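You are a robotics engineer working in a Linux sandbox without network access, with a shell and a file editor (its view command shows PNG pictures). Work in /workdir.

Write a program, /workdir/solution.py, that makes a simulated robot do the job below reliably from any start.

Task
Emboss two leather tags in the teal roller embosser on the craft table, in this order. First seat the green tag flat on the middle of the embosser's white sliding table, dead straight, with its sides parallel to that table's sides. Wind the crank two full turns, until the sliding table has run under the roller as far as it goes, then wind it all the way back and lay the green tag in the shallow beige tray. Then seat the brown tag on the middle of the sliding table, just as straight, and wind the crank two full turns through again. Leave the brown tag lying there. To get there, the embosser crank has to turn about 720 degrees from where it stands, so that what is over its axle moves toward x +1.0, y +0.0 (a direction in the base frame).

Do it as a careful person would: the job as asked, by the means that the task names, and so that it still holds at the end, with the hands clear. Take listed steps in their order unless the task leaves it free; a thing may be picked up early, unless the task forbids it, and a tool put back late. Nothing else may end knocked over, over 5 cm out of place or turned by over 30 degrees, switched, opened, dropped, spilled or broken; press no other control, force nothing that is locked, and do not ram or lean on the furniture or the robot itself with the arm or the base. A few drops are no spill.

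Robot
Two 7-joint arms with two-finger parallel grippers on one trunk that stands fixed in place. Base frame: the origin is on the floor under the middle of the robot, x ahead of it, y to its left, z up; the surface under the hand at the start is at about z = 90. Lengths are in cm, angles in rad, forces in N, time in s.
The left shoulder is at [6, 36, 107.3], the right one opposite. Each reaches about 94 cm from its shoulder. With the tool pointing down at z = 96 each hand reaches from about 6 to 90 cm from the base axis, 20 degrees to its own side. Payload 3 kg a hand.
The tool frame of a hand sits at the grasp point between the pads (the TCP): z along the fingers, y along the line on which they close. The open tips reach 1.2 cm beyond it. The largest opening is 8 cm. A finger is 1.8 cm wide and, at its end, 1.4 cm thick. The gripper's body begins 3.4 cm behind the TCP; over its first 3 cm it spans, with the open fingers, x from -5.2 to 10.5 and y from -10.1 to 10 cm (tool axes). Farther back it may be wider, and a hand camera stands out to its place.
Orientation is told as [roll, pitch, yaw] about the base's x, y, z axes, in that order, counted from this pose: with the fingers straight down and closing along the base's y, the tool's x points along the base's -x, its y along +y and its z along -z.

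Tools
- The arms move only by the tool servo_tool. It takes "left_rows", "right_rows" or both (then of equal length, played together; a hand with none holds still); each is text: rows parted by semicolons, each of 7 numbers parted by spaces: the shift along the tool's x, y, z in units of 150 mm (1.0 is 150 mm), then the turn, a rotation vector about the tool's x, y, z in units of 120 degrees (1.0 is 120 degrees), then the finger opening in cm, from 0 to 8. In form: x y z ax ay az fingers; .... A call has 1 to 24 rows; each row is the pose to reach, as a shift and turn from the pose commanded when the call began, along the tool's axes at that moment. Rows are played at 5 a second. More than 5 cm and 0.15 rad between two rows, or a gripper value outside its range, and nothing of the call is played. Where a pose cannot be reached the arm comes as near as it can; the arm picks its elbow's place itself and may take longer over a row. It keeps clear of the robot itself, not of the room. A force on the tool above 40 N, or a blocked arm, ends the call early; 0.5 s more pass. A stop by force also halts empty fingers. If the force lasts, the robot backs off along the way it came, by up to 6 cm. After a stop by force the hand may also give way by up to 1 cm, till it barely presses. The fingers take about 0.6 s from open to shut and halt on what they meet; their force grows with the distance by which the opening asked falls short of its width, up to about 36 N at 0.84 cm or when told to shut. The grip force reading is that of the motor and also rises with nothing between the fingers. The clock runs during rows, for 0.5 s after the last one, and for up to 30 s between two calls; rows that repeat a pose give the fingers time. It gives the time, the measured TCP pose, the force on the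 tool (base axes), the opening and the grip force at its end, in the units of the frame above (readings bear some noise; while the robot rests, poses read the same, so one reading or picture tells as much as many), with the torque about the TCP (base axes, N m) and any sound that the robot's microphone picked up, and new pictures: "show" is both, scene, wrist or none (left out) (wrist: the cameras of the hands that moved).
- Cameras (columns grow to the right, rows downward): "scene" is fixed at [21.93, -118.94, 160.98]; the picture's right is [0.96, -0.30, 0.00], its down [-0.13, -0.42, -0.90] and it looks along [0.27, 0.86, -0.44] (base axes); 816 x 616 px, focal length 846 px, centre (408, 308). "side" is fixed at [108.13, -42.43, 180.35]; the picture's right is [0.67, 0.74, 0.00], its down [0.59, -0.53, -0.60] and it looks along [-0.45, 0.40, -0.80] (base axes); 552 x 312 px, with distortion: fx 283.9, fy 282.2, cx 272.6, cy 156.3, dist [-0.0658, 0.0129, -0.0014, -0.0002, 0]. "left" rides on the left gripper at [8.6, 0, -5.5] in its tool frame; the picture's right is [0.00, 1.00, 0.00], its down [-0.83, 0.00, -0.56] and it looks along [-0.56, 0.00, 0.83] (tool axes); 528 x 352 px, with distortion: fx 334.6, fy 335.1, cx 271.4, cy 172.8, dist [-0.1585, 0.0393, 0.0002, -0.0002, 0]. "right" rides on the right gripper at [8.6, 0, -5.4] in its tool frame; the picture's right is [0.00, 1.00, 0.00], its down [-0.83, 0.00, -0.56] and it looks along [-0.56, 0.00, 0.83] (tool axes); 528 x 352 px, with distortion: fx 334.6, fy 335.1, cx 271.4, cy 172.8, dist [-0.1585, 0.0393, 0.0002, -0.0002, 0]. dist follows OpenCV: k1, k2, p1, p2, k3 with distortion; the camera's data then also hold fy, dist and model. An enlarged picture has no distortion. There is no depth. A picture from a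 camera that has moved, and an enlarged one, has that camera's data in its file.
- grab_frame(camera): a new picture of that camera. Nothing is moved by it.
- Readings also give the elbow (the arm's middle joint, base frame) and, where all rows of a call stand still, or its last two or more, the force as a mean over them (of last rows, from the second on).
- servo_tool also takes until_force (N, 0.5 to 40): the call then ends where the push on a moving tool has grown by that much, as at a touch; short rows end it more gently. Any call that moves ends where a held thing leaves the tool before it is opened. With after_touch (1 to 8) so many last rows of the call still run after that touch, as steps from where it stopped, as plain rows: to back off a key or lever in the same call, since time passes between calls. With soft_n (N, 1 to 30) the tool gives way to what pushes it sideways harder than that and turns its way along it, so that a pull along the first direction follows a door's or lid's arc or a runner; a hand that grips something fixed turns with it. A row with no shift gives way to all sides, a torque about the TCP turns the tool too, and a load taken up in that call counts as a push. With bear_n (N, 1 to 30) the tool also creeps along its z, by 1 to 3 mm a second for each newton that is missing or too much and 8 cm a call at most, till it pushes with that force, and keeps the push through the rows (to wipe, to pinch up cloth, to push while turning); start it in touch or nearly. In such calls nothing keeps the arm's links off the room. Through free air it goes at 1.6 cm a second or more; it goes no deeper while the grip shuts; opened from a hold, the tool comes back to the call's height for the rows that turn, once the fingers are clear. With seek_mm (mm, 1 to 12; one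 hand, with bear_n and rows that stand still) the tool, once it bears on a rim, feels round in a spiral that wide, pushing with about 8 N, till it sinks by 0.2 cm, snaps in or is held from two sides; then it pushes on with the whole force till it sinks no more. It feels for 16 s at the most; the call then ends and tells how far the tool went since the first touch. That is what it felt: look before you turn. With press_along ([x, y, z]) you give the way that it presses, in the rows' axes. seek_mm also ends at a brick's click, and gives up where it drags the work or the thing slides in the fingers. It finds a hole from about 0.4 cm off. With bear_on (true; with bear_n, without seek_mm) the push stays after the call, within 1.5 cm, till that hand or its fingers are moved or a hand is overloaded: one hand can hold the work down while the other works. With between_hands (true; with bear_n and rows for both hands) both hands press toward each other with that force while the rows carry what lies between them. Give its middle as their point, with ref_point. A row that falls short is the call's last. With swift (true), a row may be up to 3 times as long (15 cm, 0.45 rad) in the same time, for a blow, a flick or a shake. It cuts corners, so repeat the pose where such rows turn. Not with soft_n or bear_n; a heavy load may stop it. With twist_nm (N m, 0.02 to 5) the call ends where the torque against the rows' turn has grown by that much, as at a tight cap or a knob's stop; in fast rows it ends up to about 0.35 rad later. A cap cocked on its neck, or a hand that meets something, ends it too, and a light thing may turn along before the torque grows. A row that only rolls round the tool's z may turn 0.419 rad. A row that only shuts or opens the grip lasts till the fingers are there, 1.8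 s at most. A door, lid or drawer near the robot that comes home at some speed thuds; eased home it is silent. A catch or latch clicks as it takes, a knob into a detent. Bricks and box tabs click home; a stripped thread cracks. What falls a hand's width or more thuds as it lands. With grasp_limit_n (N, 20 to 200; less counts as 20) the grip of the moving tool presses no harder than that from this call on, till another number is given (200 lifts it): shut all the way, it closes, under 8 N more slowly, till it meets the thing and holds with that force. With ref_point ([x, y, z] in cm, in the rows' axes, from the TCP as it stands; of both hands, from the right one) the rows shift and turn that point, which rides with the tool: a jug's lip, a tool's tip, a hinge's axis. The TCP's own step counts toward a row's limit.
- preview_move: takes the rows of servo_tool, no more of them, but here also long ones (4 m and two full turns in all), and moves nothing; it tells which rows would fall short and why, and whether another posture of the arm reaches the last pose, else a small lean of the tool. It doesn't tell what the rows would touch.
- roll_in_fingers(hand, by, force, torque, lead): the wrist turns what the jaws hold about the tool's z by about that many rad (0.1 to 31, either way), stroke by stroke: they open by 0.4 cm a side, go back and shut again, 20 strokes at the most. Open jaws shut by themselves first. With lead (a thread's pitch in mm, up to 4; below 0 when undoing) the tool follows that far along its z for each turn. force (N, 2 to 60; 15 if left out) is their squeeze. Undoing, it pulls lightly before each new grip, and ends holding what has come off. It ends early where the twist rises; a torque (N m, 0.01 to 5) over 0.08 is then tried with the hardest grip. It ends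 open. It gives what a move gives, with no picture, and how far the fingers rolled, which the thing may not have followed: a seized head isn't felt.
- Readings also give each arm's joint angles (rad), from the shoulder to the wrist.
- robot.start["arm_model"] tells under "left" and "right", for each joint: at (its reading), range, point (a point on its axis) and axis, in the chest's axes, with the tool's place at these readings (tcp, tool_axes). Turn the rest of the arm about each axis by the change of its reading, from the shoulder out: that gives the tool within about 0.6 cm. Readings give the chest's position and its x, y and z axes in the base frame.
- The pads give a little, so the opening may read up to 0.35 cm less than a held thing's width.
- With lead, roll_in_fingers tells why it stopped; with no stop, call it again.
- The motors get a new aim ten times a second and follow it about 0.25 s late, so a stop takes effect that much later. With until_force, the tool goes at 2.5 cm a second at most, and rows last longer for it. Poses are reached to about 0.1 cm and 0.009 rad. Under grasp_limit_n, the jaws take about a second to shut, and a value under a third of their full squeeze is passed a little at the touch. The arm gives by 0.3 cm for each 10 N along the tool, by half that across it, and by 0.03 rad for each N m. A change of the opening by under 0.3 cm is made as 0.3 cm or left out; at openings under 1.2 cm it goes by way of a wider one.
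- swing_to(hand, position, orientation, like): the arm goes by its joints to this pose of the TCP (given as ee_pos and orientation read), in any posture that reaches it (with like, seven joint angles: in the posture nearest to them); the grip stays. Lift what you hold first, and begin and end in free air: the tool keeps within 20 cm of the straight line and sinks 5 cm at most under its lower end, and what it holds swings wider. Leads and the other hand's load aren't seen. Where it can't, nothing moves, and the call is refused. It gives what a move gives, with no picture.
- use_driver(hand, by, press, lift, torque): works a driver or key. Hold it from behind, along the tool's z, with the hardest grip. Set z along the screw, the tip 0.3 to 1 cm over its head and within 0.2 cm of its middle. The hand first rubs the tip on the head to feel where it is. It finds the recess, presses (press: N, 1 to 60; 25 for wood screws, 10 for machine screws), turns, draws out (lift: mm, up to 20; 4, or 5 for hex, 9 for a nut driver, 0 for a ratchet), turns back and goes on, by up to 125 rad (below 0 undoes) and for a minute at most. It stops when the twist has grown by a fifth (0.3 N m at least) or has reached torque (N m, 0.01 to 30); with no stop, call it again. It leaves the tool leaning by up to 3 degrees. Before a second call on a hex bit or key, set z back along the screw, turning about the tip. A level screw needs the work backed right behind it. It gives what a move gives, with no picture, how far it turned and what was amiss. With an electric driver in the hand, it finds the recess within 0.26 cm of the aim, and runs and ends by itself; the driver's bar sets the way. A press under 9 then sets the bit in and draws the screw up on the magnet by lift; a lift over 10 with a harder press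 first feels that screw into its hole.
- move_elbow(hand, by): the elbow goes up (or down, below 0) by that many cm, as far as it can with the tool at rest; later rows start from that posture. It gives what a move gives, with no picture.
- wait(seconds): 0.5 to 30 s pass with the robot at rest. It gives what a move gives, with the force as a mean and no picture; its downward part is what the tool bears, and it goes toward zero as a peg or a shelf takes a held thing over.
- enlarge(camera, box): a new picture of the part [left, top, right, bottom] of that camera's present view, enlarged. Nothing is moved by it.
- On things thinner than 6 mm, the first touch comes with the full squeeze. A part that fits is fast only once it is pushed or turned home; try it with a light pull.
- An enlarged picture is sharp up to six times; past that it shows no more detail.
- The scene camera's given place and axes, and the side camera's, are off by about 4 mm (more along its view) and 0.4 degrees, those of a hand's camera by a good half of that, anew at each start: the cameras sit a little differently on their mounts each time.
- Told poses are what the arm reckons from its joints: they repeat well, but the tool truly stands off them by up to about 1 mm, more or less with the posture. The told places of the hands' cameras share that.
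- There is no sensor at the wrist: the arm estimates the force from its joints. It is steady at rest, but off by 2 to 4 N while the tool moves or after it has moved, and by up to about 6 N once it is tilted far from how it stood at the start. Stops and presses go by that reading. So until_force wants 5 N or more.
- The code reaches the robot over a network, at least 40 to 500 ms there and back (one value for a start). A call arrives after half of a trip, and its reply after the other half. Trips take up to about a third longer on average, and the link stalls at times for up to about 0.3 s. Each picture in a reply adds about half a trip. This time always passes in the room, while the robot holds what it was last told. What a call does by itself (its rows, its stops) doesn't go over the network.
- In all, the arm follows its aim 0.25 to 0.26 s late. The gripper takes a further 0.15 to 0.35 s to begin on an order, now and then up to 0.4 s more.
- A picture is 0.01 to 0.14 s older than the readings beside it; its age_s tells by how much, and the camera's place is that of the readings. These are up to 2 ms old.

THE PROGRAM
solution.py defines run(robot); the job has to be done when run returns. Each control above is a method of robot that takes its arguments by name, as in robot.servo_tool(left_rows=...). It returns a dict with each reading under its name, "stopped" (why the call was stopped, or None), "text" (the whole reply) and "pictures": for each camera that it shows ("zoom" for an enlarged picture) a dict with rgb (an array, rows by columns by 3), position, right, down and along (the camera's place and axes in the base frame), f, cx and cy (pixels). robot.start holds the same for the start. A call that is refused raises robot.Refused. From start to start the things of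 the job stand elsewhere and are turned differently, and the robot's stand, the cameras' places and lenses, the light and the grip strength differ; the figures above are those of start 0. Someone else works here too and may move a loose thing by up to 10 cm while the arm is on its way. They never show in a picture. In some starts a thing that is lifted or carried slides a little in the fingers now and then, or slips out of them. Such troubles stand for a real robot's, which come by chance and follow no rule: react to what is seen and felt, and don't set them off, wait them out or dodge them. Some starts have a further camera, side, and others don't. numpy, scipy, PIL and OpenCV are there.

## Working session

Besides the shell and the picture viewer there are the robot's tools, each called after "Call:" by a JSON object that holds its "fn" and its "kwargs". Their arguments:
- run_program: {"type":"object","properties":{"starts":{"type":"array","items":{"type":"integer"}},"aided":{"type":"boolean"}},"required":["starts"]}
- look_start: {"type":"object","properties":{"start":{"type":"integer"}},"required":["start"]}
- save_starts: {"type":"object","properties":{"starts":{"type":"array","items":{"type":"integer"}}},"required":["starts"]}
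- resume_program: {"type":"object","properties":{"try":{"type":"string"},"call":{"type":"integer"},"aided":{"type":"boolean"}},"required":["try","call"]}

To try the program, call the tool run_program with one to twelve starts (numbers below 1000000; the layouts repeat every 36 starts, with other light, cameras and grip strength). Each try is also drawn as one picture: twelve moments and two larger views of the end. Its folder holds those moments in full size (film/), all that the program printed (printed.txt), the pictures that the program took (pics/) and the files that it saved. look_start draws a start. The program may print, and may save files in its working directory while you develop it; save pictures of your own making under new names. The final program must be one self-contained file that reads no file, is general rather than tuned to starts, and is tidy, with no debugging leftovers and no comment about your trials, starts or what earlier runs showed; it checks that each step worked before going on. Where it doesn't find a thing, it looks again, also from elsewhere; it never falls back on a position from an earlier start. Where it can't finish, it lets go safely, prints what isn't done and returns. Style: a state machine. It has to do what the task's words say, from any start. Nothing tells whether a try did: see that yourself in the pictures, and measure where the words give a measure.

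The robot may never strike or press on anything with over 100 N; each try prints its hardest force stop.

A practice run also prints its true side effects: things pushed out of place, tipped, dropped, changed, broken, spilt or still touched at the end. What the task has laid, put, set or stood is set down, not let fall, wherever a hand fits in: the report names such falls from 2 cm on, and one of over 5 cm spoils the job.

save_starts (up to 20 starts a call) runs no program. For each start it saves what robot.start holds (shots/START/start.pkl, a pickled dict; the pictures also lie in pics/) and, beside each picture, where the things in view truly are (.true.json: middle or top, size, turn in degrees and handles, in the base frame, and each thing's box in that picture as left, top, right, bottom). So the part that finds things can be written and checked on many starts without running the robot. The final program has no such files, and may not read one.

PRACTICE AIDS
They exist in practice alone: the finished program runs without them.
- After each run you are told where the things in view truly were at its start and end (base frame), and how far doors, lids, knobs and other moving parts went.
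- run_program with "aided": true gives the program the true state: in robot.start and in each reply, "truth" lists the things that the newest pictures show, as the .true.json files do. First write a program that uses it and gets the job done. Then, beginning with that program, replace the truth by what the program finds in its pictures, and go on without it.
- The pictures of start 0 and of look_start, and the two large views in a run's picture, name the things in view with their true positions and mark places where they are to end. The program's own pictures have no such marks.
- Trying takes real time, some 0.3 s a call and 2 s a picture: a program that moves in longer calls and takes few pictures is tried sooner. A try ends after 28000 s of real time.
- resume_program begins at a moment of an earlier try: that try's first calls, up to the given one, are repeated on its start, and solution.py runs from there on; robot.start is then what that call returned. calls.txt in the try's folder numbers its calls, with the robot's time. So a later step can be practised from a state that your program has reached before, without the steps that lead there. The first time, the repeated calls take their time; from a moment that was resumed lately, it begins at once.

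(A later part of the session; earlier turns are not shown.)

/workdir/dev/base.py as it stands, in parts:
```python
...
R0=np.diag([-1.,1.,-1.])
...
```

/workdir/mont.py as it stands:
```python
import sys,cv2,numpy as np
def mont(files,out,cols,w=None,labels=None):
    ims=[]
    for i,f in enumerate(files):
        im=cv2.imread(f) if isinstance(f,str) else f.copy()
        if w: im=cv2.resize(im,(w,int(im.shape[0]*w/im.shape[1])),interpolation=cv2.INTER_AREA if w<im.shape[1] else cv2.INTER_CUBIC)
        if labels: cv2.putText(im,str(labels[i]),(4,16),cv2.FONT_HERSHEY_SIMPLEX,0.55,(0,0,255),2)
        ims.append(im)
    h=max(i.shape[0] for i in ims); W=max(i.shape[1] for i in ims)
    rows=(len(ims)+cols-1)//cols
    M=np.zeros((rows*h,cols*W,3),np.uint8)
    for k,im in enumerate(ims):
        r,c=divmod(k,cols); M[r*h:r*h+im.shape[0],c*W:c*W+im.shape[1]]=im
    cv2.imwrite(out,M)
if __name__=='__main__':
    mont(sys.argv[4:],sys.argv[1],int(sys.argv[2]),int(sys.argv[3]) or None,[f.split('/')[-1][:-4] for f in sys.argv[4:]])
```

Call:
{"fn": "run_program", "kwargs": {"starts": [0], "aided": true}}

```text
start 0: the program ran to its end; ended at 20 s after 17 calls; force stops 0; side effects: none; picture: runs/003_start0/film.png
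truly, at the start (base frame, cm): leather tag middle [68.8, 26.2, 90.2], turned 60.0 degrees; embosser table top [58.5, 0.0, 95.0], turned -90.0 degrees; embosser crank middle [70.0, -14.7, 105.3], turned to 0.0 degrees (shut 0.0, open 720.0); finished work tray top [62.4, -29.5, 90.2], turned -158.0 degrees; leather tag middle [51.1, 36.2, 90.2], turned -179.0 degrees; badge press ram middle [64.0, -57.0, 105.1], slid to -0.0 (shut 0.0, open 5.0); finished work tray middle [62.4, -29.5, 92.0], turned -158.0 degrees; badge press lever middle [64.2, -63.1, 127.0], turned to -0.0 degrees (shut 0.0, open 65.0); embosser yoke middle [70.0, 0.0, 101.2], slid to -0.0 (shut 0.0, open 0.8); embosser roller middle [70.0, 0.0, 97.8], turned to 0.0 degrees (shut 0.0, open 360.0); embosser table middle [63.3, 0.0, 94.5], slid to 0.0 (shut 0.0, open 16.0)
truly, at the end (base frame, cm): leather tag middle [68.8, 26.2, 90.2], turned 60.0 degrees; embosser table top [58.5, 0.0, 95.0], turned -90.0 degrees; embosser crank middle [70.0, -14.7, 105.3], turned to 0.0 degrees (shut 0.0, open 720.0); finished work tray top [62.4, -29.5, 90.2], turned -158.0 degrees; leather tag middle [51.1, 36.2, 90.2], turned -179.0 degrees; embosser yoke middle [70.0, 0.0, 101.2], slid to -0.0 (shut 0.0, open 0.8); embosser roller middle [70.0, 0.0, 97.8], turned to 0.0 degrees (shut 0.0, open 360.0); badge press lever middle [64.2, -63.1, 127.0], turned to -0.0 degrees (shut 0.0, open 65.0); embosser table middle [63.3, 0.0, 94.5], slid to 0.0 (shut 0.0, open 16.0); badge press ram middle [64.0, -57.0, 105.1], slid to -0.0 (shut 0.0, open 5.0); finished work tray middle [62.4, -29.5, 92.0], turned -158.0 degrees
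truly, parts that move: embosser crank turns from 0 (shut) to 720 (open) degrees: 0 at the start, 0 to 0 on the way, 0 at the end; badge press ram slides from 0 (shut) to 50 (open) mm: -0 at the start, -0 to -0 on the way, -0 at the end; badge press lever turns from 0 (shut) to 65 (open) degrees: -0 at the start, -0 to -0 on the way, -0 at the end; embosser yoke slides from 0 (shut) to 8 (open) mm: -0 at the start, -0 to -0 on the way, -0 at the end; embosser roller turns from 0 (shut) to 360 (open) degrees: 0 at the start, 0 to 0 on the way, 0 at the end; embosser table slides from 0 (shut) to 160 (open) mm: 0 at the start, 0 to 0 on the way, 0 at the end; craft pen drawer slides from 0 (shut) to 368 (open) mm: 0 at the start, 0 to 0 on the way, 0 at the end
0.0] F [-0.3, 0.1, 0.1] T [0.03, 0.14, 0.11] gap 8.01 0.0 q [0.339, 0.199, 0.318, 1.852, -0.07, 1.101, 0.681] stop None cmd [ 55.   0. 106.]
 left t 18.1 p [57.97, -0.01, 118.04] o [-0.005, 0.546, 0.003] F [0.1, -1.4, 0.1] T [0.09, 0.01, -0.11] gap 8.01 0.0 q [0.384, 0.866, 0.36, 0.476, 0.089, 2.262, 0.73] stop None cmd [ 58.   0. 118.]
 left t 19.5 p [57.93, 0.05, 117.92] o [-0.002, 0.552, 0.004] F [0.4, -0.9, -0.3] T [0.09, 0.09, -0.18] gap 8.01 0.0 q [0.382, 0.866, 0.36, 0.48, 0.089, 2.265, 0.728] stop None cmd [ 74.   0. 122.]
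{'stopped': None, 'text': 'left hand would fall short: row 1, 2 (row 1: the arm is stretched; short by 30.0 cm and 0.0 rad; no clear posture reaches the last pose from here)', 'left hand would fall short': 'row 1, 2 (row 1: the arm is stretched; short by 30.0 cm and 0.0 rad; no clear posture reaches the last pose from here)', 'truth': [{'name': 'leather tag', 'centre': [68.8, 26.2, 90.2], 'size': [6.0, 9.0, 0.4], 'yaw': 60.0, 'tilt': 0, 'foot_top_z': [90.0, 90.4]}, {'name': 'embosser table', 'top': [58.5, 0.0, 95.0], 'size': [12.0, 10.4], 'yaw': -90.0}, {'name': 'embosser crank', 'centre': [70.0, -14.7, 105.3], 'handles': [[70.0, -17.0, 107.5]], 'moves': 'turns', 'axis': [0.0, 1.0, 0.0], 'pivot': [70.0, -12.0, 101.0], 'now': 0.0, 'shut_open': [0.0, 720.0]}, {'name': 'finished work tray', 'top': [62.4, -29.5, 90.2], 'size': [24.4, 18.4], 'yaw': -158.0}, {'name': 'leather tag', 'centre': [51.1, 36.2, 90.2], 'size': [6.0, 9.0, 0.4], 'yaw': -179.0, 'tilt': 0, 'foot_top_z': [90.0, 90.4]}, {'name': 'embosser yoke', 'centre': [70.0, 0.0, 101.2], 'moves': 'slides', 'axis': [0.0, 0.0, 1.0], 'now': -0.0, 'shut_open': [0.0, 0.8]}, {'name': 'embosser roller', 'centre': [70.0, 0.0, 97.8], 'moves': 'turns', 'axis': [0.0, -1.0, 0.0], 'pivot': [70.0, 0.0, 97.8], 'now': 0.0, 'shut_open': [0.0, 360.0]}, {'name': 'badge press lever', 'centre': [64.2, -63.1, 127.0], 'handles': [[61.8, -65.5, 136.7]], 'moves': 'turns', 'axis': [0.0, -1.0, 0.0], 'pivot': [67.0, -57.0, 115.7], 'now': -0.0, 'shut_open': [0.0, 65.0]}, {'name': 'embosser table', 'centre': [63.3, 0.0, 94.5], 'moves': 'slides', 'axis': [1.0, 0.0, 0.0], 'now': 0.0, 'shut_open': [0.0, 16.0]}, {'name': 'badge press ram', 'centre': [64.0, -57.0, 105.1], 'moves': 'slides', 'axis': [0.0, 0.0, -1.0], 'now': -0.0, 'shut_open': [0.0, 5.0]},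 {'name': 'finished work tray', 'centre': [62.4, -29.5, 92.0], 'size': [26.0, 20.0, 4.0], 'yaw': -158.0, 'tilt': 0, 'foot_top_z': [90.0, 94.0]}], 'pictures': {}}
```

```bash
cd /workdir; ls runs/003_start0 runs/003_start0/*/; cut -c1-600 runs/003_start0/printed.txt | grep -v "^left_\|^right_\|^chest" | head -40; cat runs/003_start0/calls.txt | cut -c1-200
```

```text
runs/003_start0:
calls.txt
film
film.png
pics
printed.txt
shots.pkl
solution.py

runs/003_start0/film/:
00_0s.png
01_0s.png
02_7s.png
03_7s.png
04_7s.png
05_14s.png
06_14s.png
07_20s.png
08_20s.png
09_20s.png
10_20s.png
11_20s.png

runs/003_start0/pics/:
000_left.json
000_left.png
000_right.json
000_right.png
000_scene.json
000_scene.png
000_side.json
000_side.png
001_zoom.json
001_zoom.png
002_zoom.json
002_zoom.png
003_zoom.json
003_zoom.png
005_zoom.json
005_zoom.png
008_right.json
008_right.png
012_left.json
012_left.png
014_left.json
014_left.png
016_left.json
016_left.png
019_left.json
019_left.png
/workdir/runs/003_start0 ['Refused', 'start']
3.14 times; it has an f, cx and cy of its own {'position': array([  21.93, -118.94,  160.98]), 'right': array([ 0.9552, -0.2959,  0.    ]), 'down': array([-0.1304, -0.421 , -0.8976]), 'along': array([ 0.2656,  0.8574, -0.4407]), 'f': 2655.8, 'cx': 213.4, 'cy': 278.2, 'age_s': 0.103} (616, 816, 3)
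1.72 times; it has an f, cx and cy of its own {'position': array([ 52.33, -32.11, 127.61]), 'right': array([-3.e-04,  1.e+00, -1.e-04]), 'down': array([8.270e-01, 3.000e-04, 5.623e-01]), 'along': array([ 0.5623, -0.    , -0.827 ]), 'f': 575.4, 'cx': 540.7, 'cy': -4.0, 'age_s': 0.053} (354, 528, 3)
 right t 4.7 p [62.03, -30.02, 118.0] o [0.003, 0.0, 1.574] F [-1.9, -0.3, 0.4] T [-0.12, -0.22, -0.07] gap 8.01 0.1 q [0.079, 0.003, 0.028, 1.782, 0.002, 1.36, -1.468] stop None cmd [ 62. -30. 118.]
time_s: 4.7
right joints allow a turn about the tool's z of: [3.491, -2.094]
 right t 6.7 p [70.02, -26.05, 112.11] o [0.0, -0.3, 1.574] F [-2.0, -0.1, -0.1] T [-0.02, -0.3, -0.16] gap 8.01 0.1 q [0.038, 0.269, 0.04, 1.607, 0.305, 1.258, -1.592] stop None cmd [ 70. -26. 112.]
taken ['stopped', 'text', 'taken', 'truth', 'pictures']
 right t 10.6 p [60.05, -40.05, 122.04] o [0.002, -0.004, -0.002] F [-1.8, 1.6, -0.7] T [-0.25, -0.29, -0.07] gap 8.01 0.1 q [0.005, -0.065, -0.077, 1.763, -0.003, 1.44, -0.07] stop None cmd [ 60. -40. 122.]
 left t 13.8 p [58.01, -0.03, 115.03] o [0.002, 0.0, 0.0] F [0.6, 0.7, 1.3] T [0.09, 0.14, 0.13] gap 8.01 0.0 q [0.333, 0.241, 0.312, 1.564, -0.077, 1.351, 0.654] stop None cmd [ 58.  -0. 115.]
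 left t 15.7 p [55.03, -0.05, 106.01] o [0.0, -0.002, 0.0] F [-0.3, 0.1, 0.1] T [0.03, 0.14, 0.11] gap 8.01 0.0 q [0.339, 0.199, 0.318, 1.852, -0.07, 1.101, 0.681] stop None cmd [ 55.   0. 106.]
 left t 18.1 p [57.97, -0.01, 118.04] o [-0.005, 0.546, 0.003] F [0.1, -1.4, 0.1] T [0.09, 0.01, -0.11] gap 8.01 0.0 q [0.384, 0.866, 0.36, 0.476, 0.089, 2.262, 0.73] stop None cmd [ 58.   0. 118.]
 left t 19.5 p [57.93, 0.05, 117.92] o [-0.002, 0.552, 0.004] F [0.4, -0.9, -0.3] T [0.09, 0.09, -0.18] gap 8.01 0.0 q [0.382, 0.866, 0.36, 0.48, 0.089, 2.265, 0.728] stop None cmd [ 74.   0. 122.]
{'stopped': None, 'text': 'left hand would fall short: row 1, 2 (row 1: the arm is stretched; short by 30.0 cm and 0.0 rad; no clear posture reaches the last pose from here)', 'left hand would fall short': 'row 1, 2 (row 1: the arm is stretched; short by 30.0 cm and 0.0 rad; no clear posture reaches the last pose from here)', 'truth': [{'name': 'leather tag', 'centre': [68.8, 26.2, 90.2], 'size': [6.0, 9.0, 0.4], 'yaw': 60.0, 'tilt': 0, 'foot_top_z': [90.0, 90.4]}, {'name': 'embosser table', 'top': [58.5, 0.0, 95.0], 'size': [12.0, 10.4], 'yaw': -90.0}, {'name': 'embosser crank', 'centre': [70
1 0.2 s enlarge
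2 0.6 s enlarge
3 1.0 s enlarge
4 4.7 s servo_tool
5 5.0 s enlarge
6 6.7 s servo_tool
7 6.9 s grab_frame
8 10.6 s servo_tool
9 13.8 s servo_tool
10 14.0 s grab_frame
11 15.7 s servo_tool
12 16.0 s grab_frame
13 18.1 s servo_tool
14 18.4 s grab_frame
15 19.5 s servo_tool
16 19.8 s grab_frame
17 20.2 s preview_move
```

```bash
cd /workdir; P=runs/003_start0/pics; python3 mont.py v/a.png 2 816 $P/001_zoom.png $P/002_zoom.png $P/005_zoom.png $P/008_right.png $P/012_left.png $P/014_left.png
```

```text
(no output)
```

View /workdir/v/a.png

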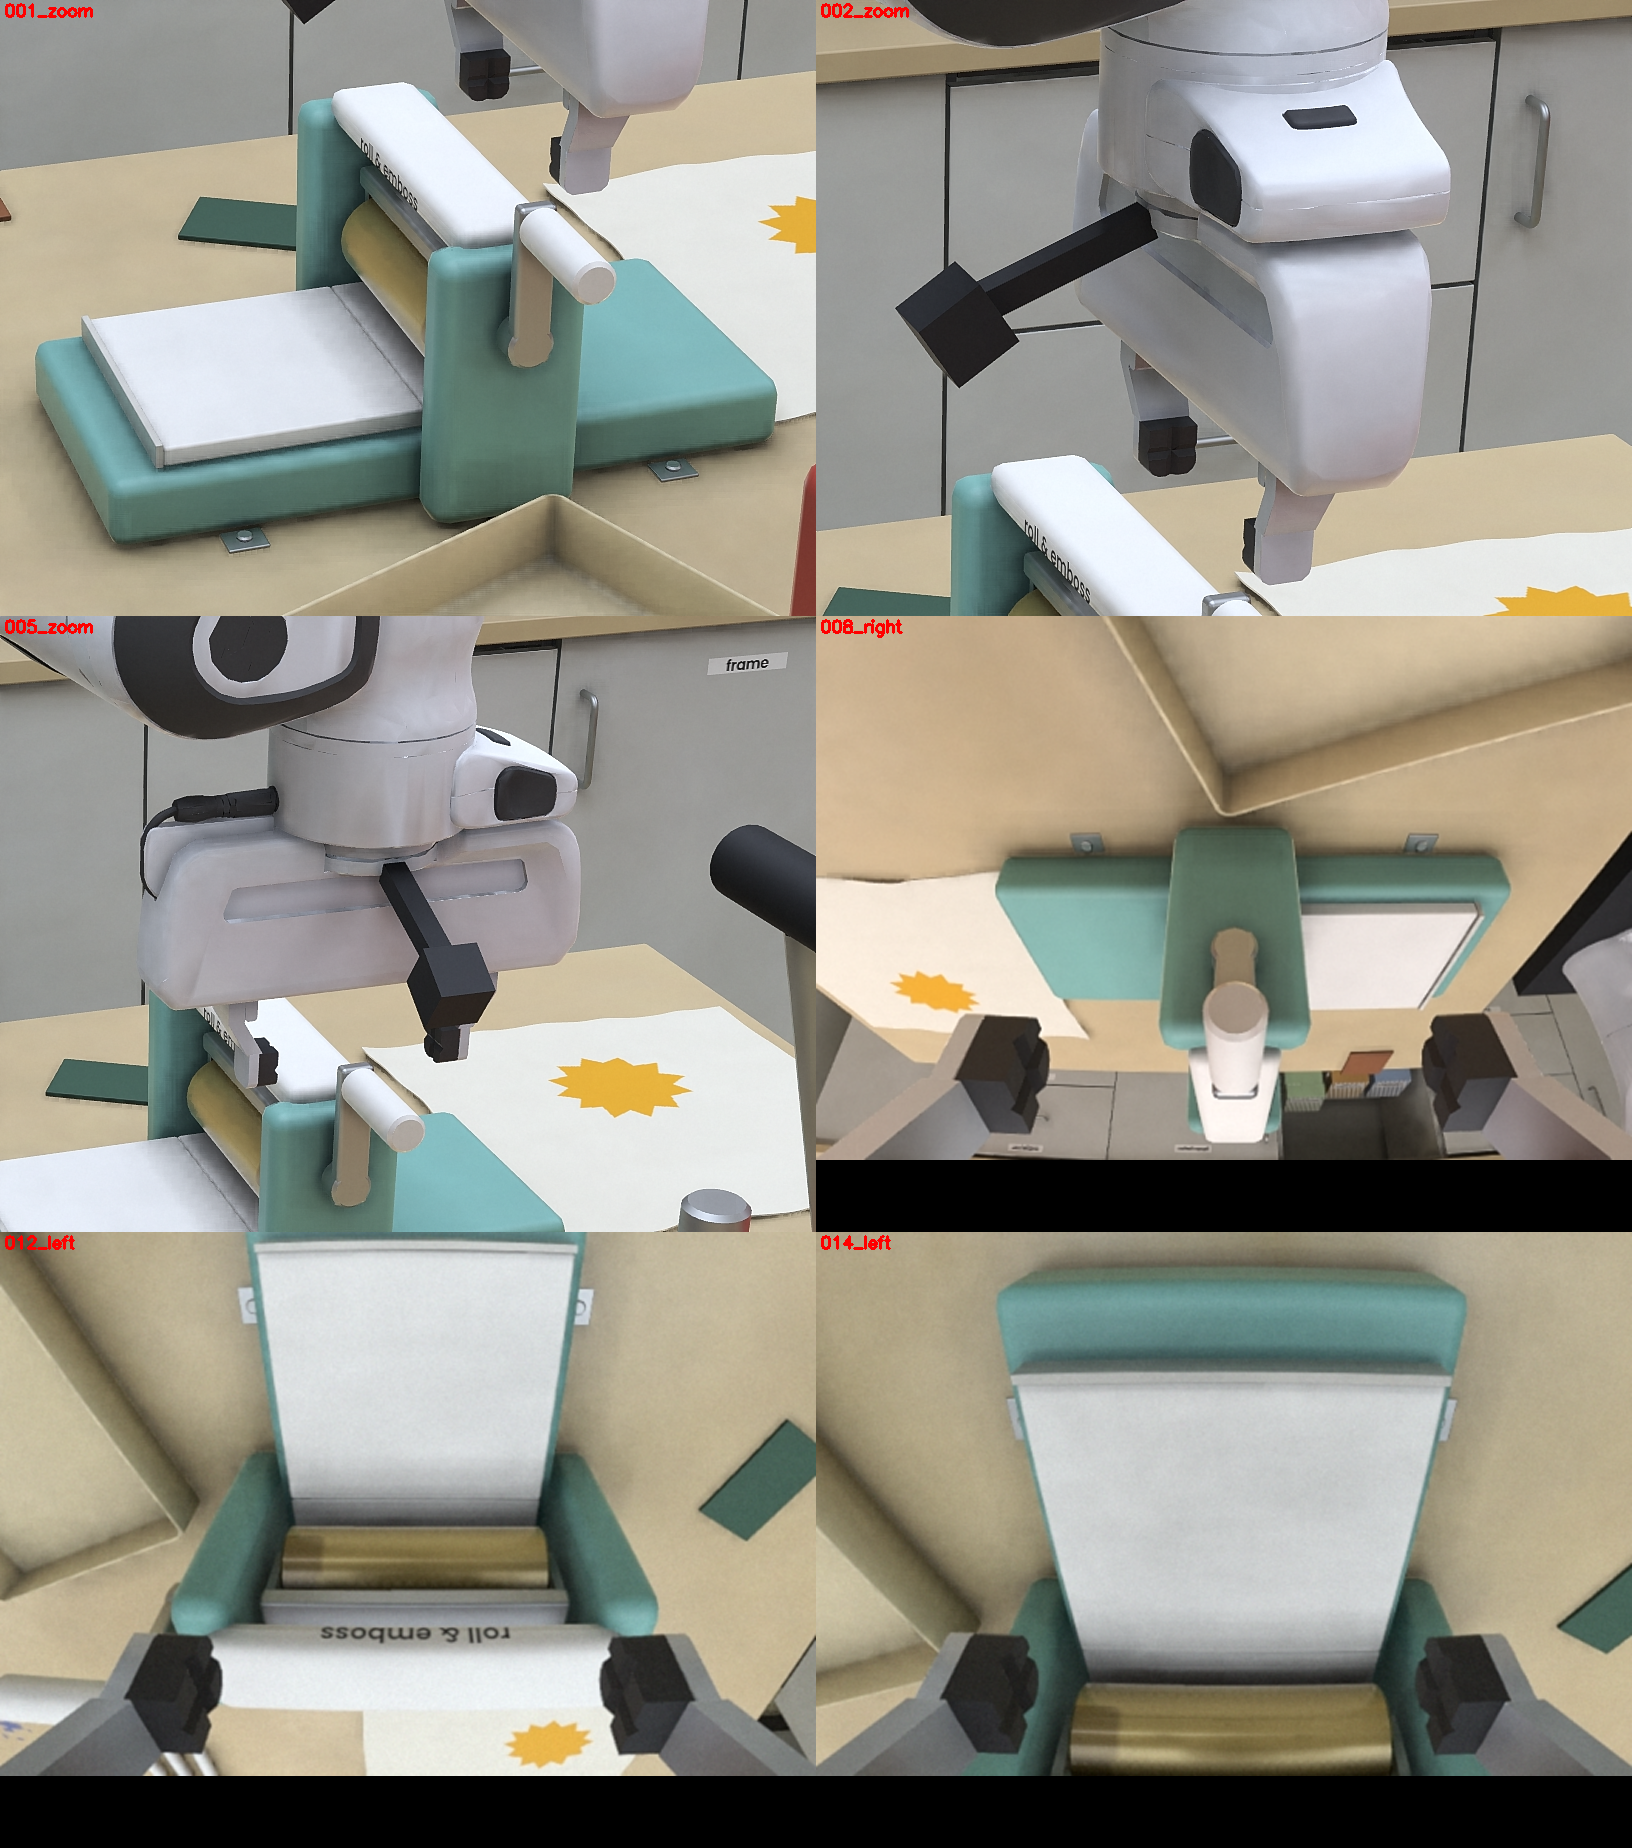

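```bash
cd /workdir; cat > dev/vis.py <<'E'
import numpy as np, cv2, json, pickle
def loadpic(path):
    d=json.load(open(path[:-4]+'.json')); d={k:(np.array(v) if isinstance(v,list) else v) for k,v in d.items()}
    d['rgb']=cv2.imread(path)[:,:,::-1].copy(); return d
def proj(c,P):
    P=np.asarray(P,float)-c['position']; z=P@c['along']; x=P@c['right']/z; y=P@c['down']/z
    if 'dist' in c:
        k1,k2,p1,p2,k3=c['dist']; r2=x*x+y*y; g=1+k1*r2+k2*r2**2+k3*r2**3
        x,y=x*g+2*p1*x*y+p2*(r2+2*x*x),y*g+p1*(r2+2*y*y)+2*p2*x*y
    return np.stack([c['f']*x+c['cx'],c.get('fy',c['f'])*y+c['cy']],-1)
def plane(c,o,a,b,ra,rb,s=30,grid=True,off=0.0):
    A=np.arange(ra[0],ra[1],1/s); B=np.arange(rb[0],rb[1],1/s)
    P=np.array(o)+A[None,:,None]*np.array(a)+B[:,None,None]*np.array(b)
    uv=proj(c,P).astype(np.float32)+off
    im=cv2.remap(c['rgb'][:,:,::-1].copy(),uv[...,0],uv[...,1],cv2.INTER_CUBIC)
    if grid:
        for x in range(int(np.ceil(ra[0])),int(ra[1])+1):
            for y in range(int(np.ceil(rb[0])),int(rb[1])+1):
                cv2.circle(im,(int(round((x-ra[0])*s)),int(round((y-rb[0])*s))),2 if (x%5==0 or y%5==0) else 1,(0,0,255),-1)
            if x%5==0: cv2.putText(im,str(x),(int((x-ra[0])*s),12),0,0.45,(255,0,0),1)
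        for y in range(int(np.ceil(rb[0])),int(rb[1])+1):
            if y%5==0: cv2.putText(im,str(y),(0,int((y-rb[0])*s)),0,0.45,(255,0,0),1)
    return im
E
python3 -c "
import sys; sys.path.insert(0,'dev')
from vis import *; from mont import mont
P='runs/003_start0/pics/'
a=plane(loadpic(P+'012_left.png'),[70,0,95],[1,0,0],[0,1,0],(-22,4),(-12,12))
b=plane(loadpic(P+'014_left.png'),[70,0,95],[1,0,0],[0,1,0],(-22,4),(-12,12))
c=plane(loadpic(P+'001_zoom.png'),[70,0,95],[1,0,0],[0,1,0],(-22,4),(-12,12))
d=plane(loadpic(P+'016_left.png'),[70,0,95],[1,0,0],[0,1,0],(-22,4),(-12,12))
mont([a,b,c,d],'v/a.png',2)
"
```

```text
(no output)
```

View /workdir/v/a.png

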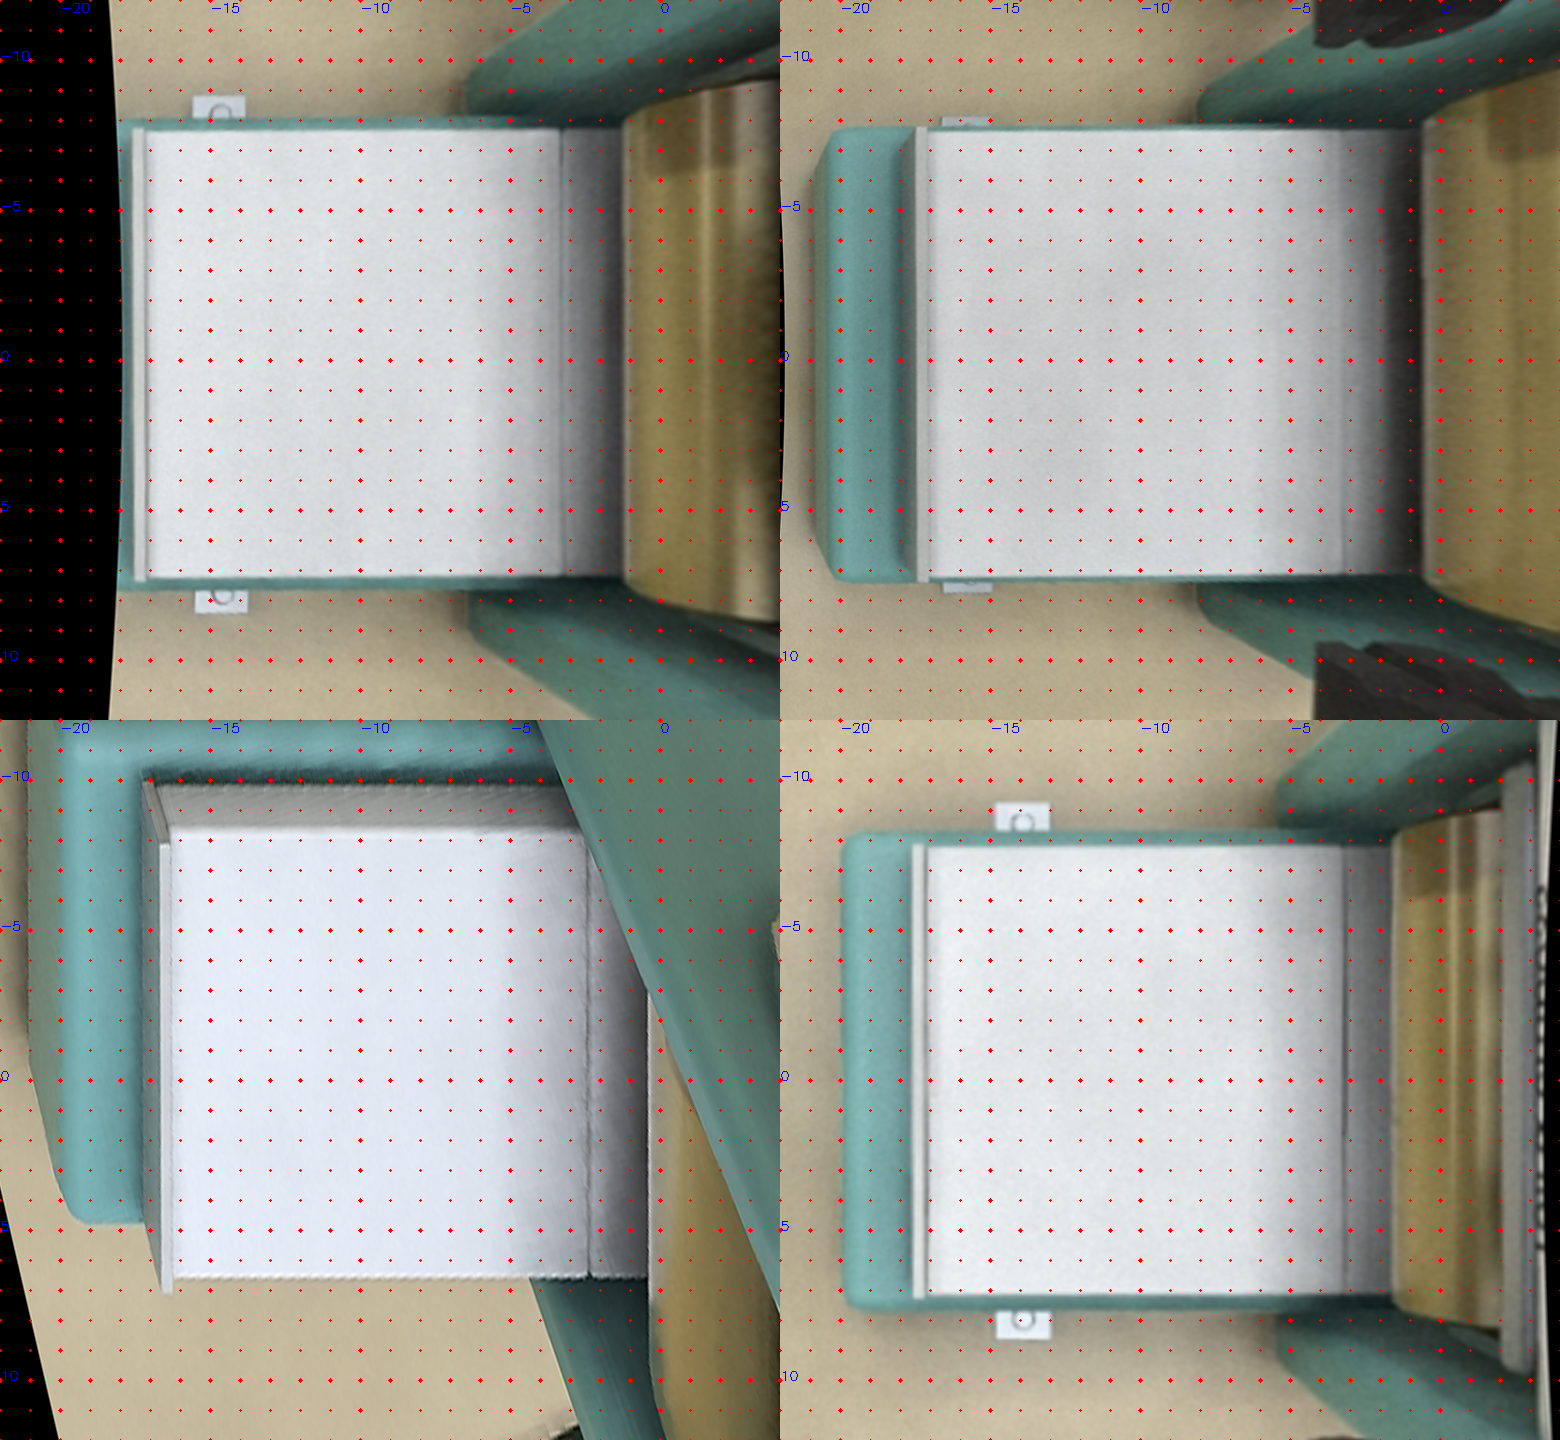

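```bash
cd /workdir; python3 -c "
import sys; sys.path.insert(0,'dev')
from vis import *; from base import *; from mont import mont
ims=[]
for s in range(0,36):
    d=pickle.load(open(f'shots/{s}/start.pkl','rb'))
    for h in ('left','right'):
        c=d['pictures'][h]; R=Rot.from_euler('xyz',d[h+'_orientation']).as_matrix()@R0
        if s<10: print(s,h,np.round(R.T@(c['position']-d[h+'_ee_pos']),2),np.round(R.T@c['along'],3),np.round(R.T@c['right'],3),c['f'],c['fy'],c['cx'],c['cy'],c['dist'],c['rgb'].shape,d[h+'_finger_gap'])
        if s<6: ims.append(np.hstack([c['rgb'][240:352,50:190,::-1],c['rgb'][240:352,360:500,::-1]]))
    if s<10: print('   scene',d['pictures']['scene']['f'],d['pictures']['scene']['rgb'].shape,'dist' in d['pictures']['scene'])
mont(ims,'v/a.png',2,840)
"
```

```text
0 left [ 8.57 -0.01 -5.47] [-0.562  0.     0.827] [0.001 1.    0.   ] 334.6 335.1 271.4 172.8 [-0.1585  0.0393  0.0002 -0.0002  0.    ] (352, 528, 3) 8.01
0 right [ 8.45  0.01 -5.52] [-0.562  0.     0.827] [0. 1. 0.] 334.6 335.1 271.4 172.8 [-0.1585  0.0393  0.0002 -0.0002  0.    ] (352, 528, 3) 8.01
   scene 846.2 (616, 816, 3) False
1 left [ 8.56  0.   -5.48] [-0.563 -0.001  0.827] [-0.001  1.     0.   ] 334.6 335.1 271.4 172.8 [-0.1585  0.0393  0.0002 -0.0002  0.    ] (352, 528, 3) 7.99
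1 right [ 8.58 -0.11 -5.49] [-0.563 -0.     0.826] [-0.001  1.    -0.001] 334.6 335.1 271.4 172.8 [-0.1585  0.0393  0.0002 -0.0002  0.    ] (352, 528, 3) 7.99
   scene 773.3 (616, 816, 3) False
2 left [ 8.52 -0.04 -5.45] [-0.561 -0.     0.828] [-0.  1.  0.] 334.6 335.1 271.4 172.8 [-0.1585  0.0393  0.0002 -0.0002  0.    ] (352, 528, 3) 8.01
2 right [ 8.66 -0.06 -5.52] [-0.562  0.     0.827] [-0.     1.    -0.001] 334.6 335.1 271.4 172.8 [-0.1585  0.0393  0.0002 -0.0002  0.    ] (352, 528, 3) 8.01
   scene 735.4 (616, 816, 3) False
3 left [ 8.55  0.02 -5.49] [-0.562 -0.     0.827] [-0.  1.  0.] 334.6 335.1 271.4 172.8 [-0.1585  0.0393  0.0002 -0.0002  0.    ] (352, 528, 3) 8.0
3 right [ 8.44 -0.05 -5.56] [-0.561  0.     0.828] [0. 1. 0.] 334.6 335.1 271.4 172.8 [-0.1585  0.0393  0.0002 -0.0002  0.    ] (352, 528, 3) 8.0
   scene 736.2 (616, 816, 3) False
4 left [ 8.59 -0.06 -5.48] [-0.562 -0.     0.827] [0.001 1.    0.001] 334.6 335.1 271.4 172.8 [-0.1585  0.0393  0.0002 -0.0002  0.    ] (352, 528, 3) 7.99
4 right [ 8.58  0.14 -5.53] [-0.563 -0.003  0.827] [-0.001  1.     0.003] 334.6 335.1 271.4 172.8 [-0.1585  0.0393  0.0002 -0.0002  0.    ] (352, 528, 3) 7.99
   scene 791.9 (616, 816, 3) False
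5 left [ 8.52  0.02 -5.47] [-0.562  0.001  0.827] [-0.001  1.    -0.002] 334.6 335.1 271.4 172.8 [-0.1585  0.0393  0.0002 -0.0002  0.    ] (352, 528, 3) 8.0
5 right [ 8.51 -0.15 -5.55] [-0.562  0.001  0.827] [-0.     1.    -0.002] 334.6 335.1 271.4 172.8 [-0.1585  0.0393  0.0002 -0.0002  0.    ] (352, 528, 3) 8.0
   scene 817.5 (616, 816, 3) False
6 left [ 8.61  0.03 -5.47] [-0.562  0.001  0.827] [ 0.  1. -0.] 334.6 335.1 271.4 172.8 [-0.1585  0.0393  0.0002 -0.0002  0.    ] (352, 528, 3) 8.0
6 right [ 8.5   0.05 -5.53] [-0.563  0.     0.827] [-0.  1. -0.] 334.6 335.1 271.4 172.8 [-0.1585  0.0393  0.0002 -0.0002  0.    ] (352, 528, 3) 8.0
   scene 794.3 (616, 816, 3) False
7 left [ 8.56 -0.02 -5.47] [-0.563 -0.001  0.826] [-0.002  1.    -0.   ] 334.6 335.1 271.4 172.8 [-0.1585  0.0393  0.0002 -0.0002  0.    ] (352, 528, 3) 8.0
7 right [ 8.68  0.05 -5.51] [-0.563 -0.001  0.826] [-0.003  1.    -0.   ] 334.6 335.1 271.4 172.8 [-0.1585  0.0393  0.0002 -0.0002  0.    ] (352, 528, 3) 8.0
   scene 648.3 (616, 816, 3) False
8 left [ 8.57  0.01 -5.44] [-0.562  0.     0.827] [0.001 1.    0.   ] 334.6 335.1 271.4 172.8 [-0.1585  0.0393  0.0002 -0.0002  0.    ] (352, 528, 3) 8.0
8 right [ 8.51  0.1  -5.51] [-0.562  0.001  0.827] [ 0.001  1.    -0.001] 334.6 335.1 271.4 172.8 [-0.1585  0.0393  0.0002 -0.0002  0.    ] (352, 528, 3) 8.0
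   scene 800.7 (616, 816, 3) False
9 left [ 8.58 -0.02 -5.46] [-0.562  0.001  0.827] [ 0.     1.    -0.001] 334.6 335.1 271.4 172.8 [-0.1585  0.0393  0.0002 -0.0002  0.    ] (352, 528, 3) 8.0
9 right [ 8.56  0.09 -5.54] [-0.562  0.     0.827] [-0.001  1.    -0.001] 334.6 335.1 271.4 172.8 [-0.1585  0.0393  0.0002 -0.0002  0.    ] (352, 528, 3) 8.0
   scene 795.1 (616, 816, 3) False
```

View /workdir/v/a.png

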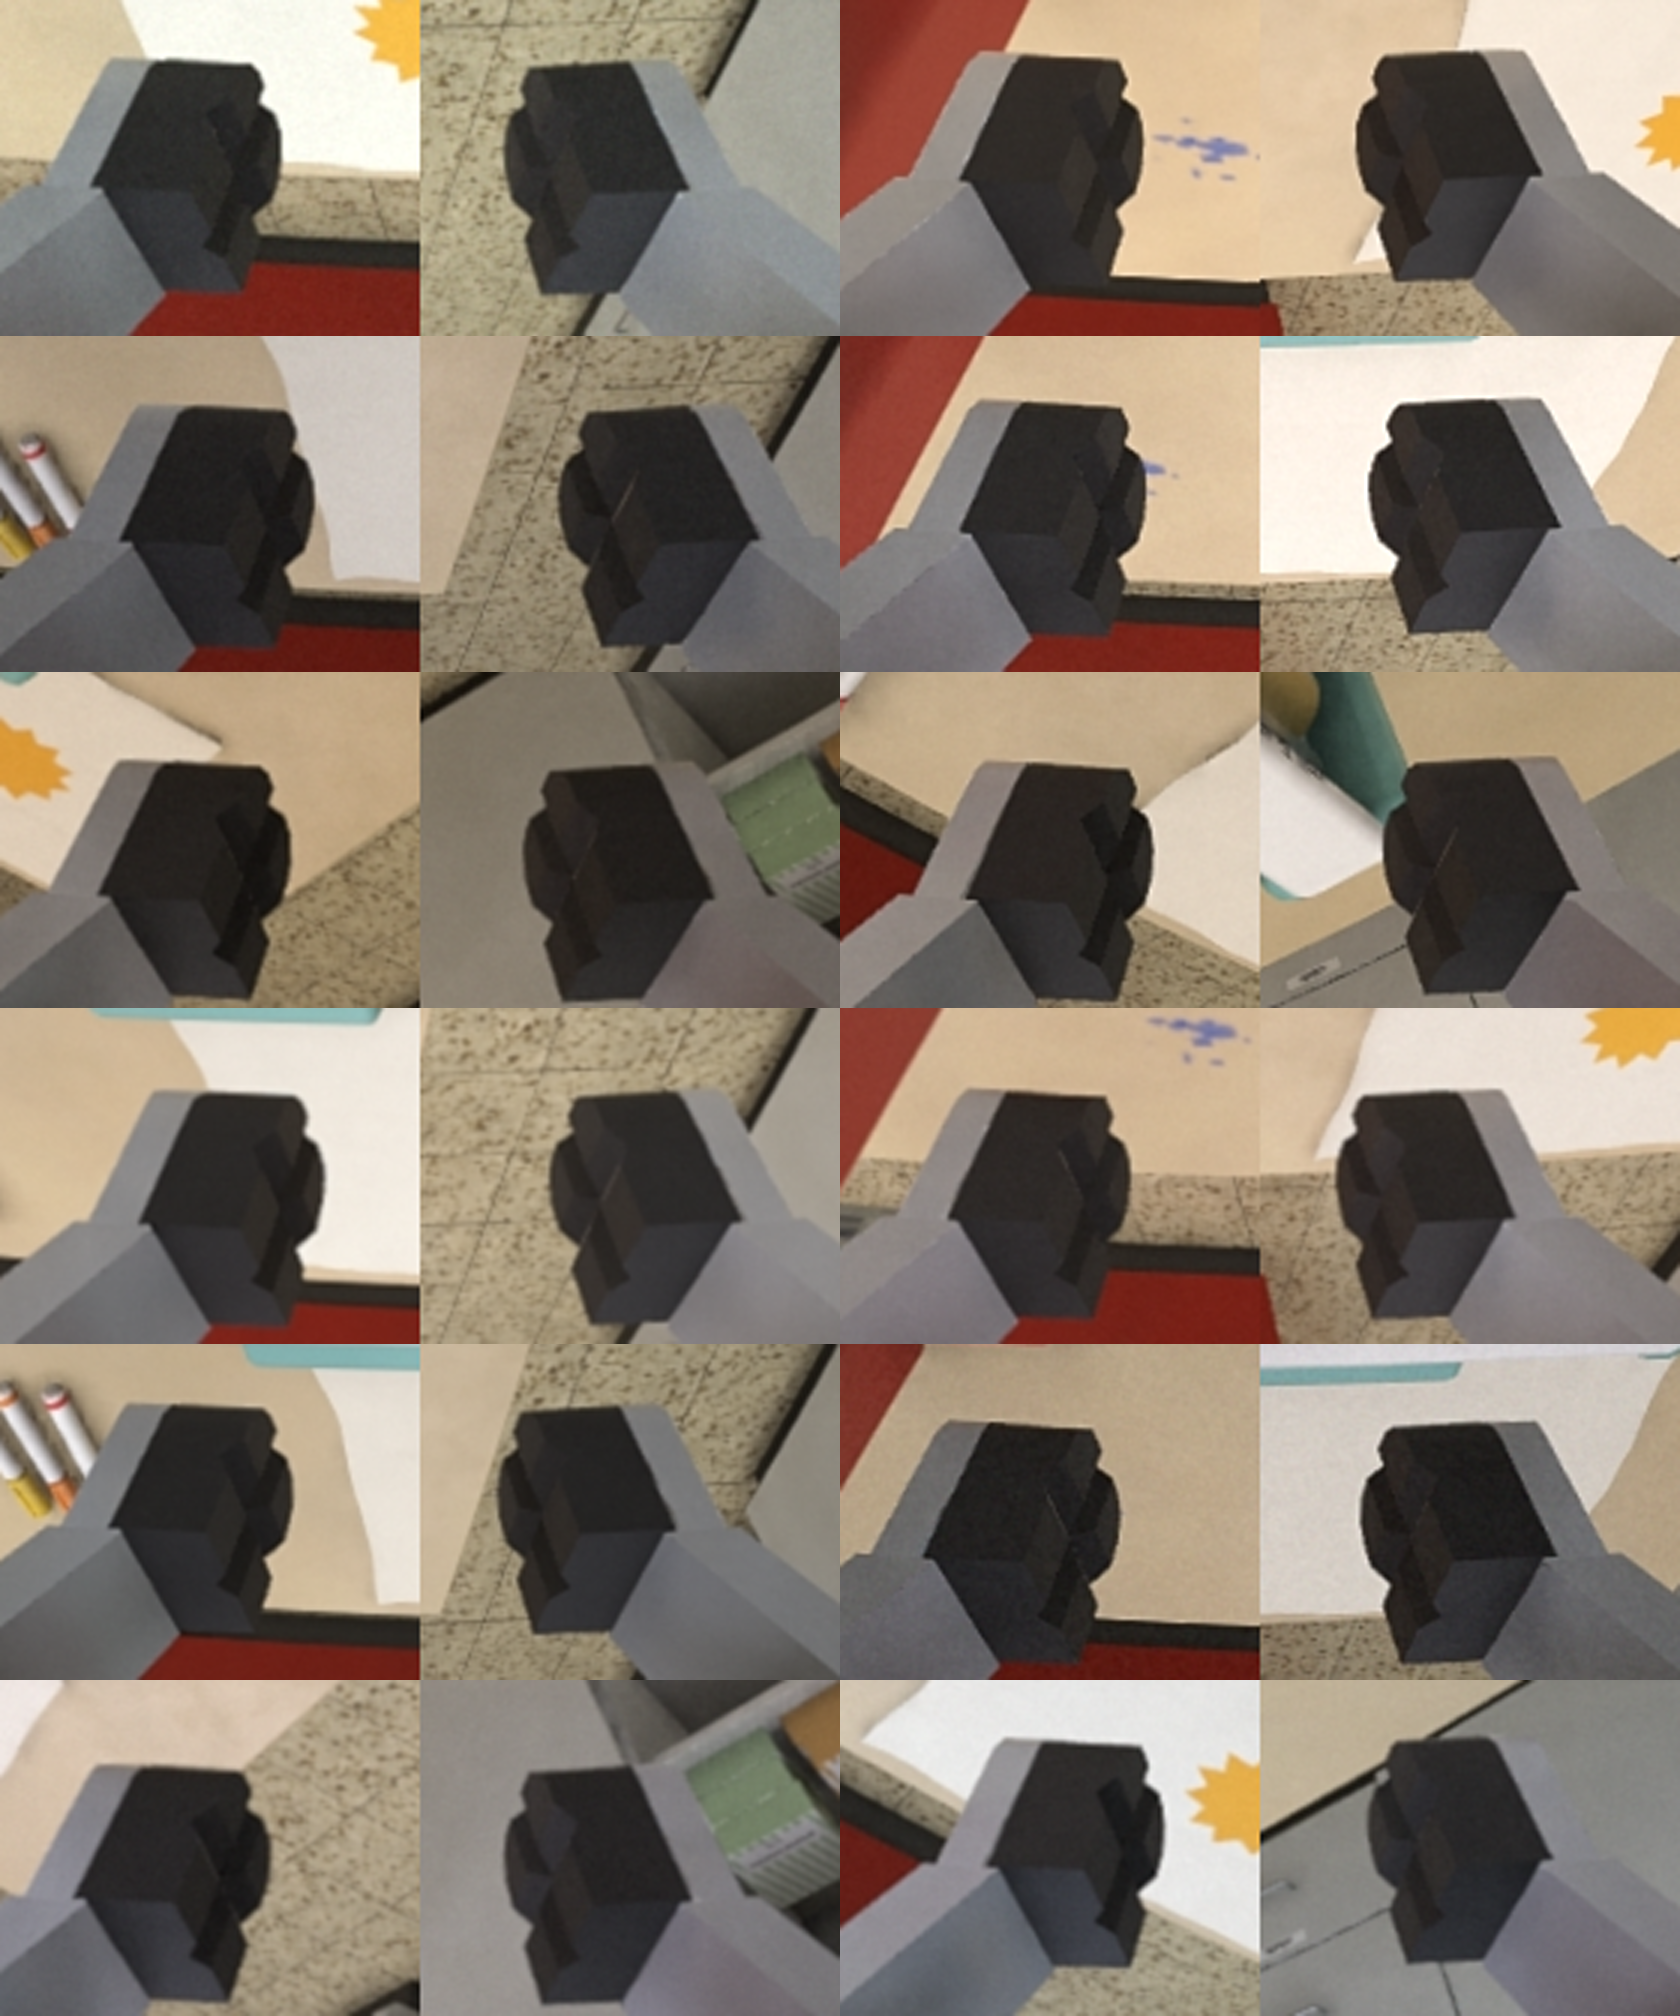

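```bash
cd /workdir; cat >> dev/vis.py <<'E'
import itertools
def boxlines(b):
    C=np.array(list(itertools.product(b[0:2],b[2:4],b[4:6])))
    return [(C[i],C[j]) for i in range(8) for j in range(i) if bin(i^j).count('1')==1]
def cyllines(u,z,r,v0,v1):
    a=np.linspace(0,2*np.pi,17); L=[]
    for v in (v0,v1):
        P=np.c_[u+r*np.cos(a),np.full(17,v),z+r*np.sin(a)]; L+=list(zip(P[:-1],P[1:]))
    return L
def draw(c,lines,o=(0,0,0),R=np.eye(3),s=1,col=(0,0,255),im=None):
    if im is None: im=cv2.resize(c['rgb'][:,:,::-1],None,fx=s,fy=s,interpolation=cv2.INTER_CUBIC)
    for a,b in lines:
        P=np.linspace(a,b,12)@R.T+o
        d=(P-c['position']); z=d@c['along']
        if (z<1).any() or (np.linalg.norm(d,axis=1)/z>1.7).any(): continue
        uv=(proj(c,P)+0.5)*s-0.5
        cv2.polylines(im,[np.round(uv*16).astype(np.int32)],False,col,1,cv2.LINE_AA,4)
    return im
E
python3 -c "
import sys; sys.path.insert(0,'dev')
from vis import *; from mont import mont; from base import *
P='runs/003_start0/pics/'
S=pickle.load(open('runs/003_start0/shots.pkl','rb'))
for k,(c,l) in S.items():
    if l:
        h='left' if k[0]=='l' else 'right'; R=Rot.from_euler('xyz',l[h+'_orientation']).as_matrix()@R0
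        print(k,np.round(R.T@(c['position']-l[h+'_ee_pos']),2),np.round(R.T@c['along'],4),np.round(R.T@c['right'],4))
a=plane(loadpic(P+'008_right.png'),[70,-11,100],[1,0,0],[0,0,-1],(-10,10),(-11,12),s=36)
b=plane(loadpic(P+'001_zoom.png'),[70,-11,100],[1,0,0],[0,0,-1],(-10,10),(-11,12),s=36)
c=plane(loadpic(P+'008_right.png'),[70,-8.5,100],[1,0,0],[0,0,-1],(-22,18),(3,12),s=36)
d=plane(loadpic(P+'001_zoom.png'),[70,-8.5,100],[1,0,0],[0,0,-1],(-22,18),(3,12),s=36)
cv2.imwrite('v/a.png',np.vstack([np.hstack([a,b]),c,d]))
"
```

```text
r_side [ 8.56 -0.13 -5.41] [-5.632e-01  8.000e-04  8.263e-01] [ 3.e-04  1.e+00 -7.e-04]
l_top [ 8.54  0.05 -5.46] [-0.5618 -0.0015  0.8273] [3.e-04 1.e+00 2.e-03]
l_top2 [ 8.56  0.02 -5.51] [-5.606e-01  1.000e-04  8.280e-01] [4.e-04 1.e+00 1.e-04]
l_top3 [ 8.49  0.09 -5.43] [-0.5576  0.0026  0.83  ] [ 0.0013  1.     -0.0023]
l_top4 [ 8.54  0.03 -5.48] [-0.5621 -0.      0.8271] [0. 1. 0.]
```

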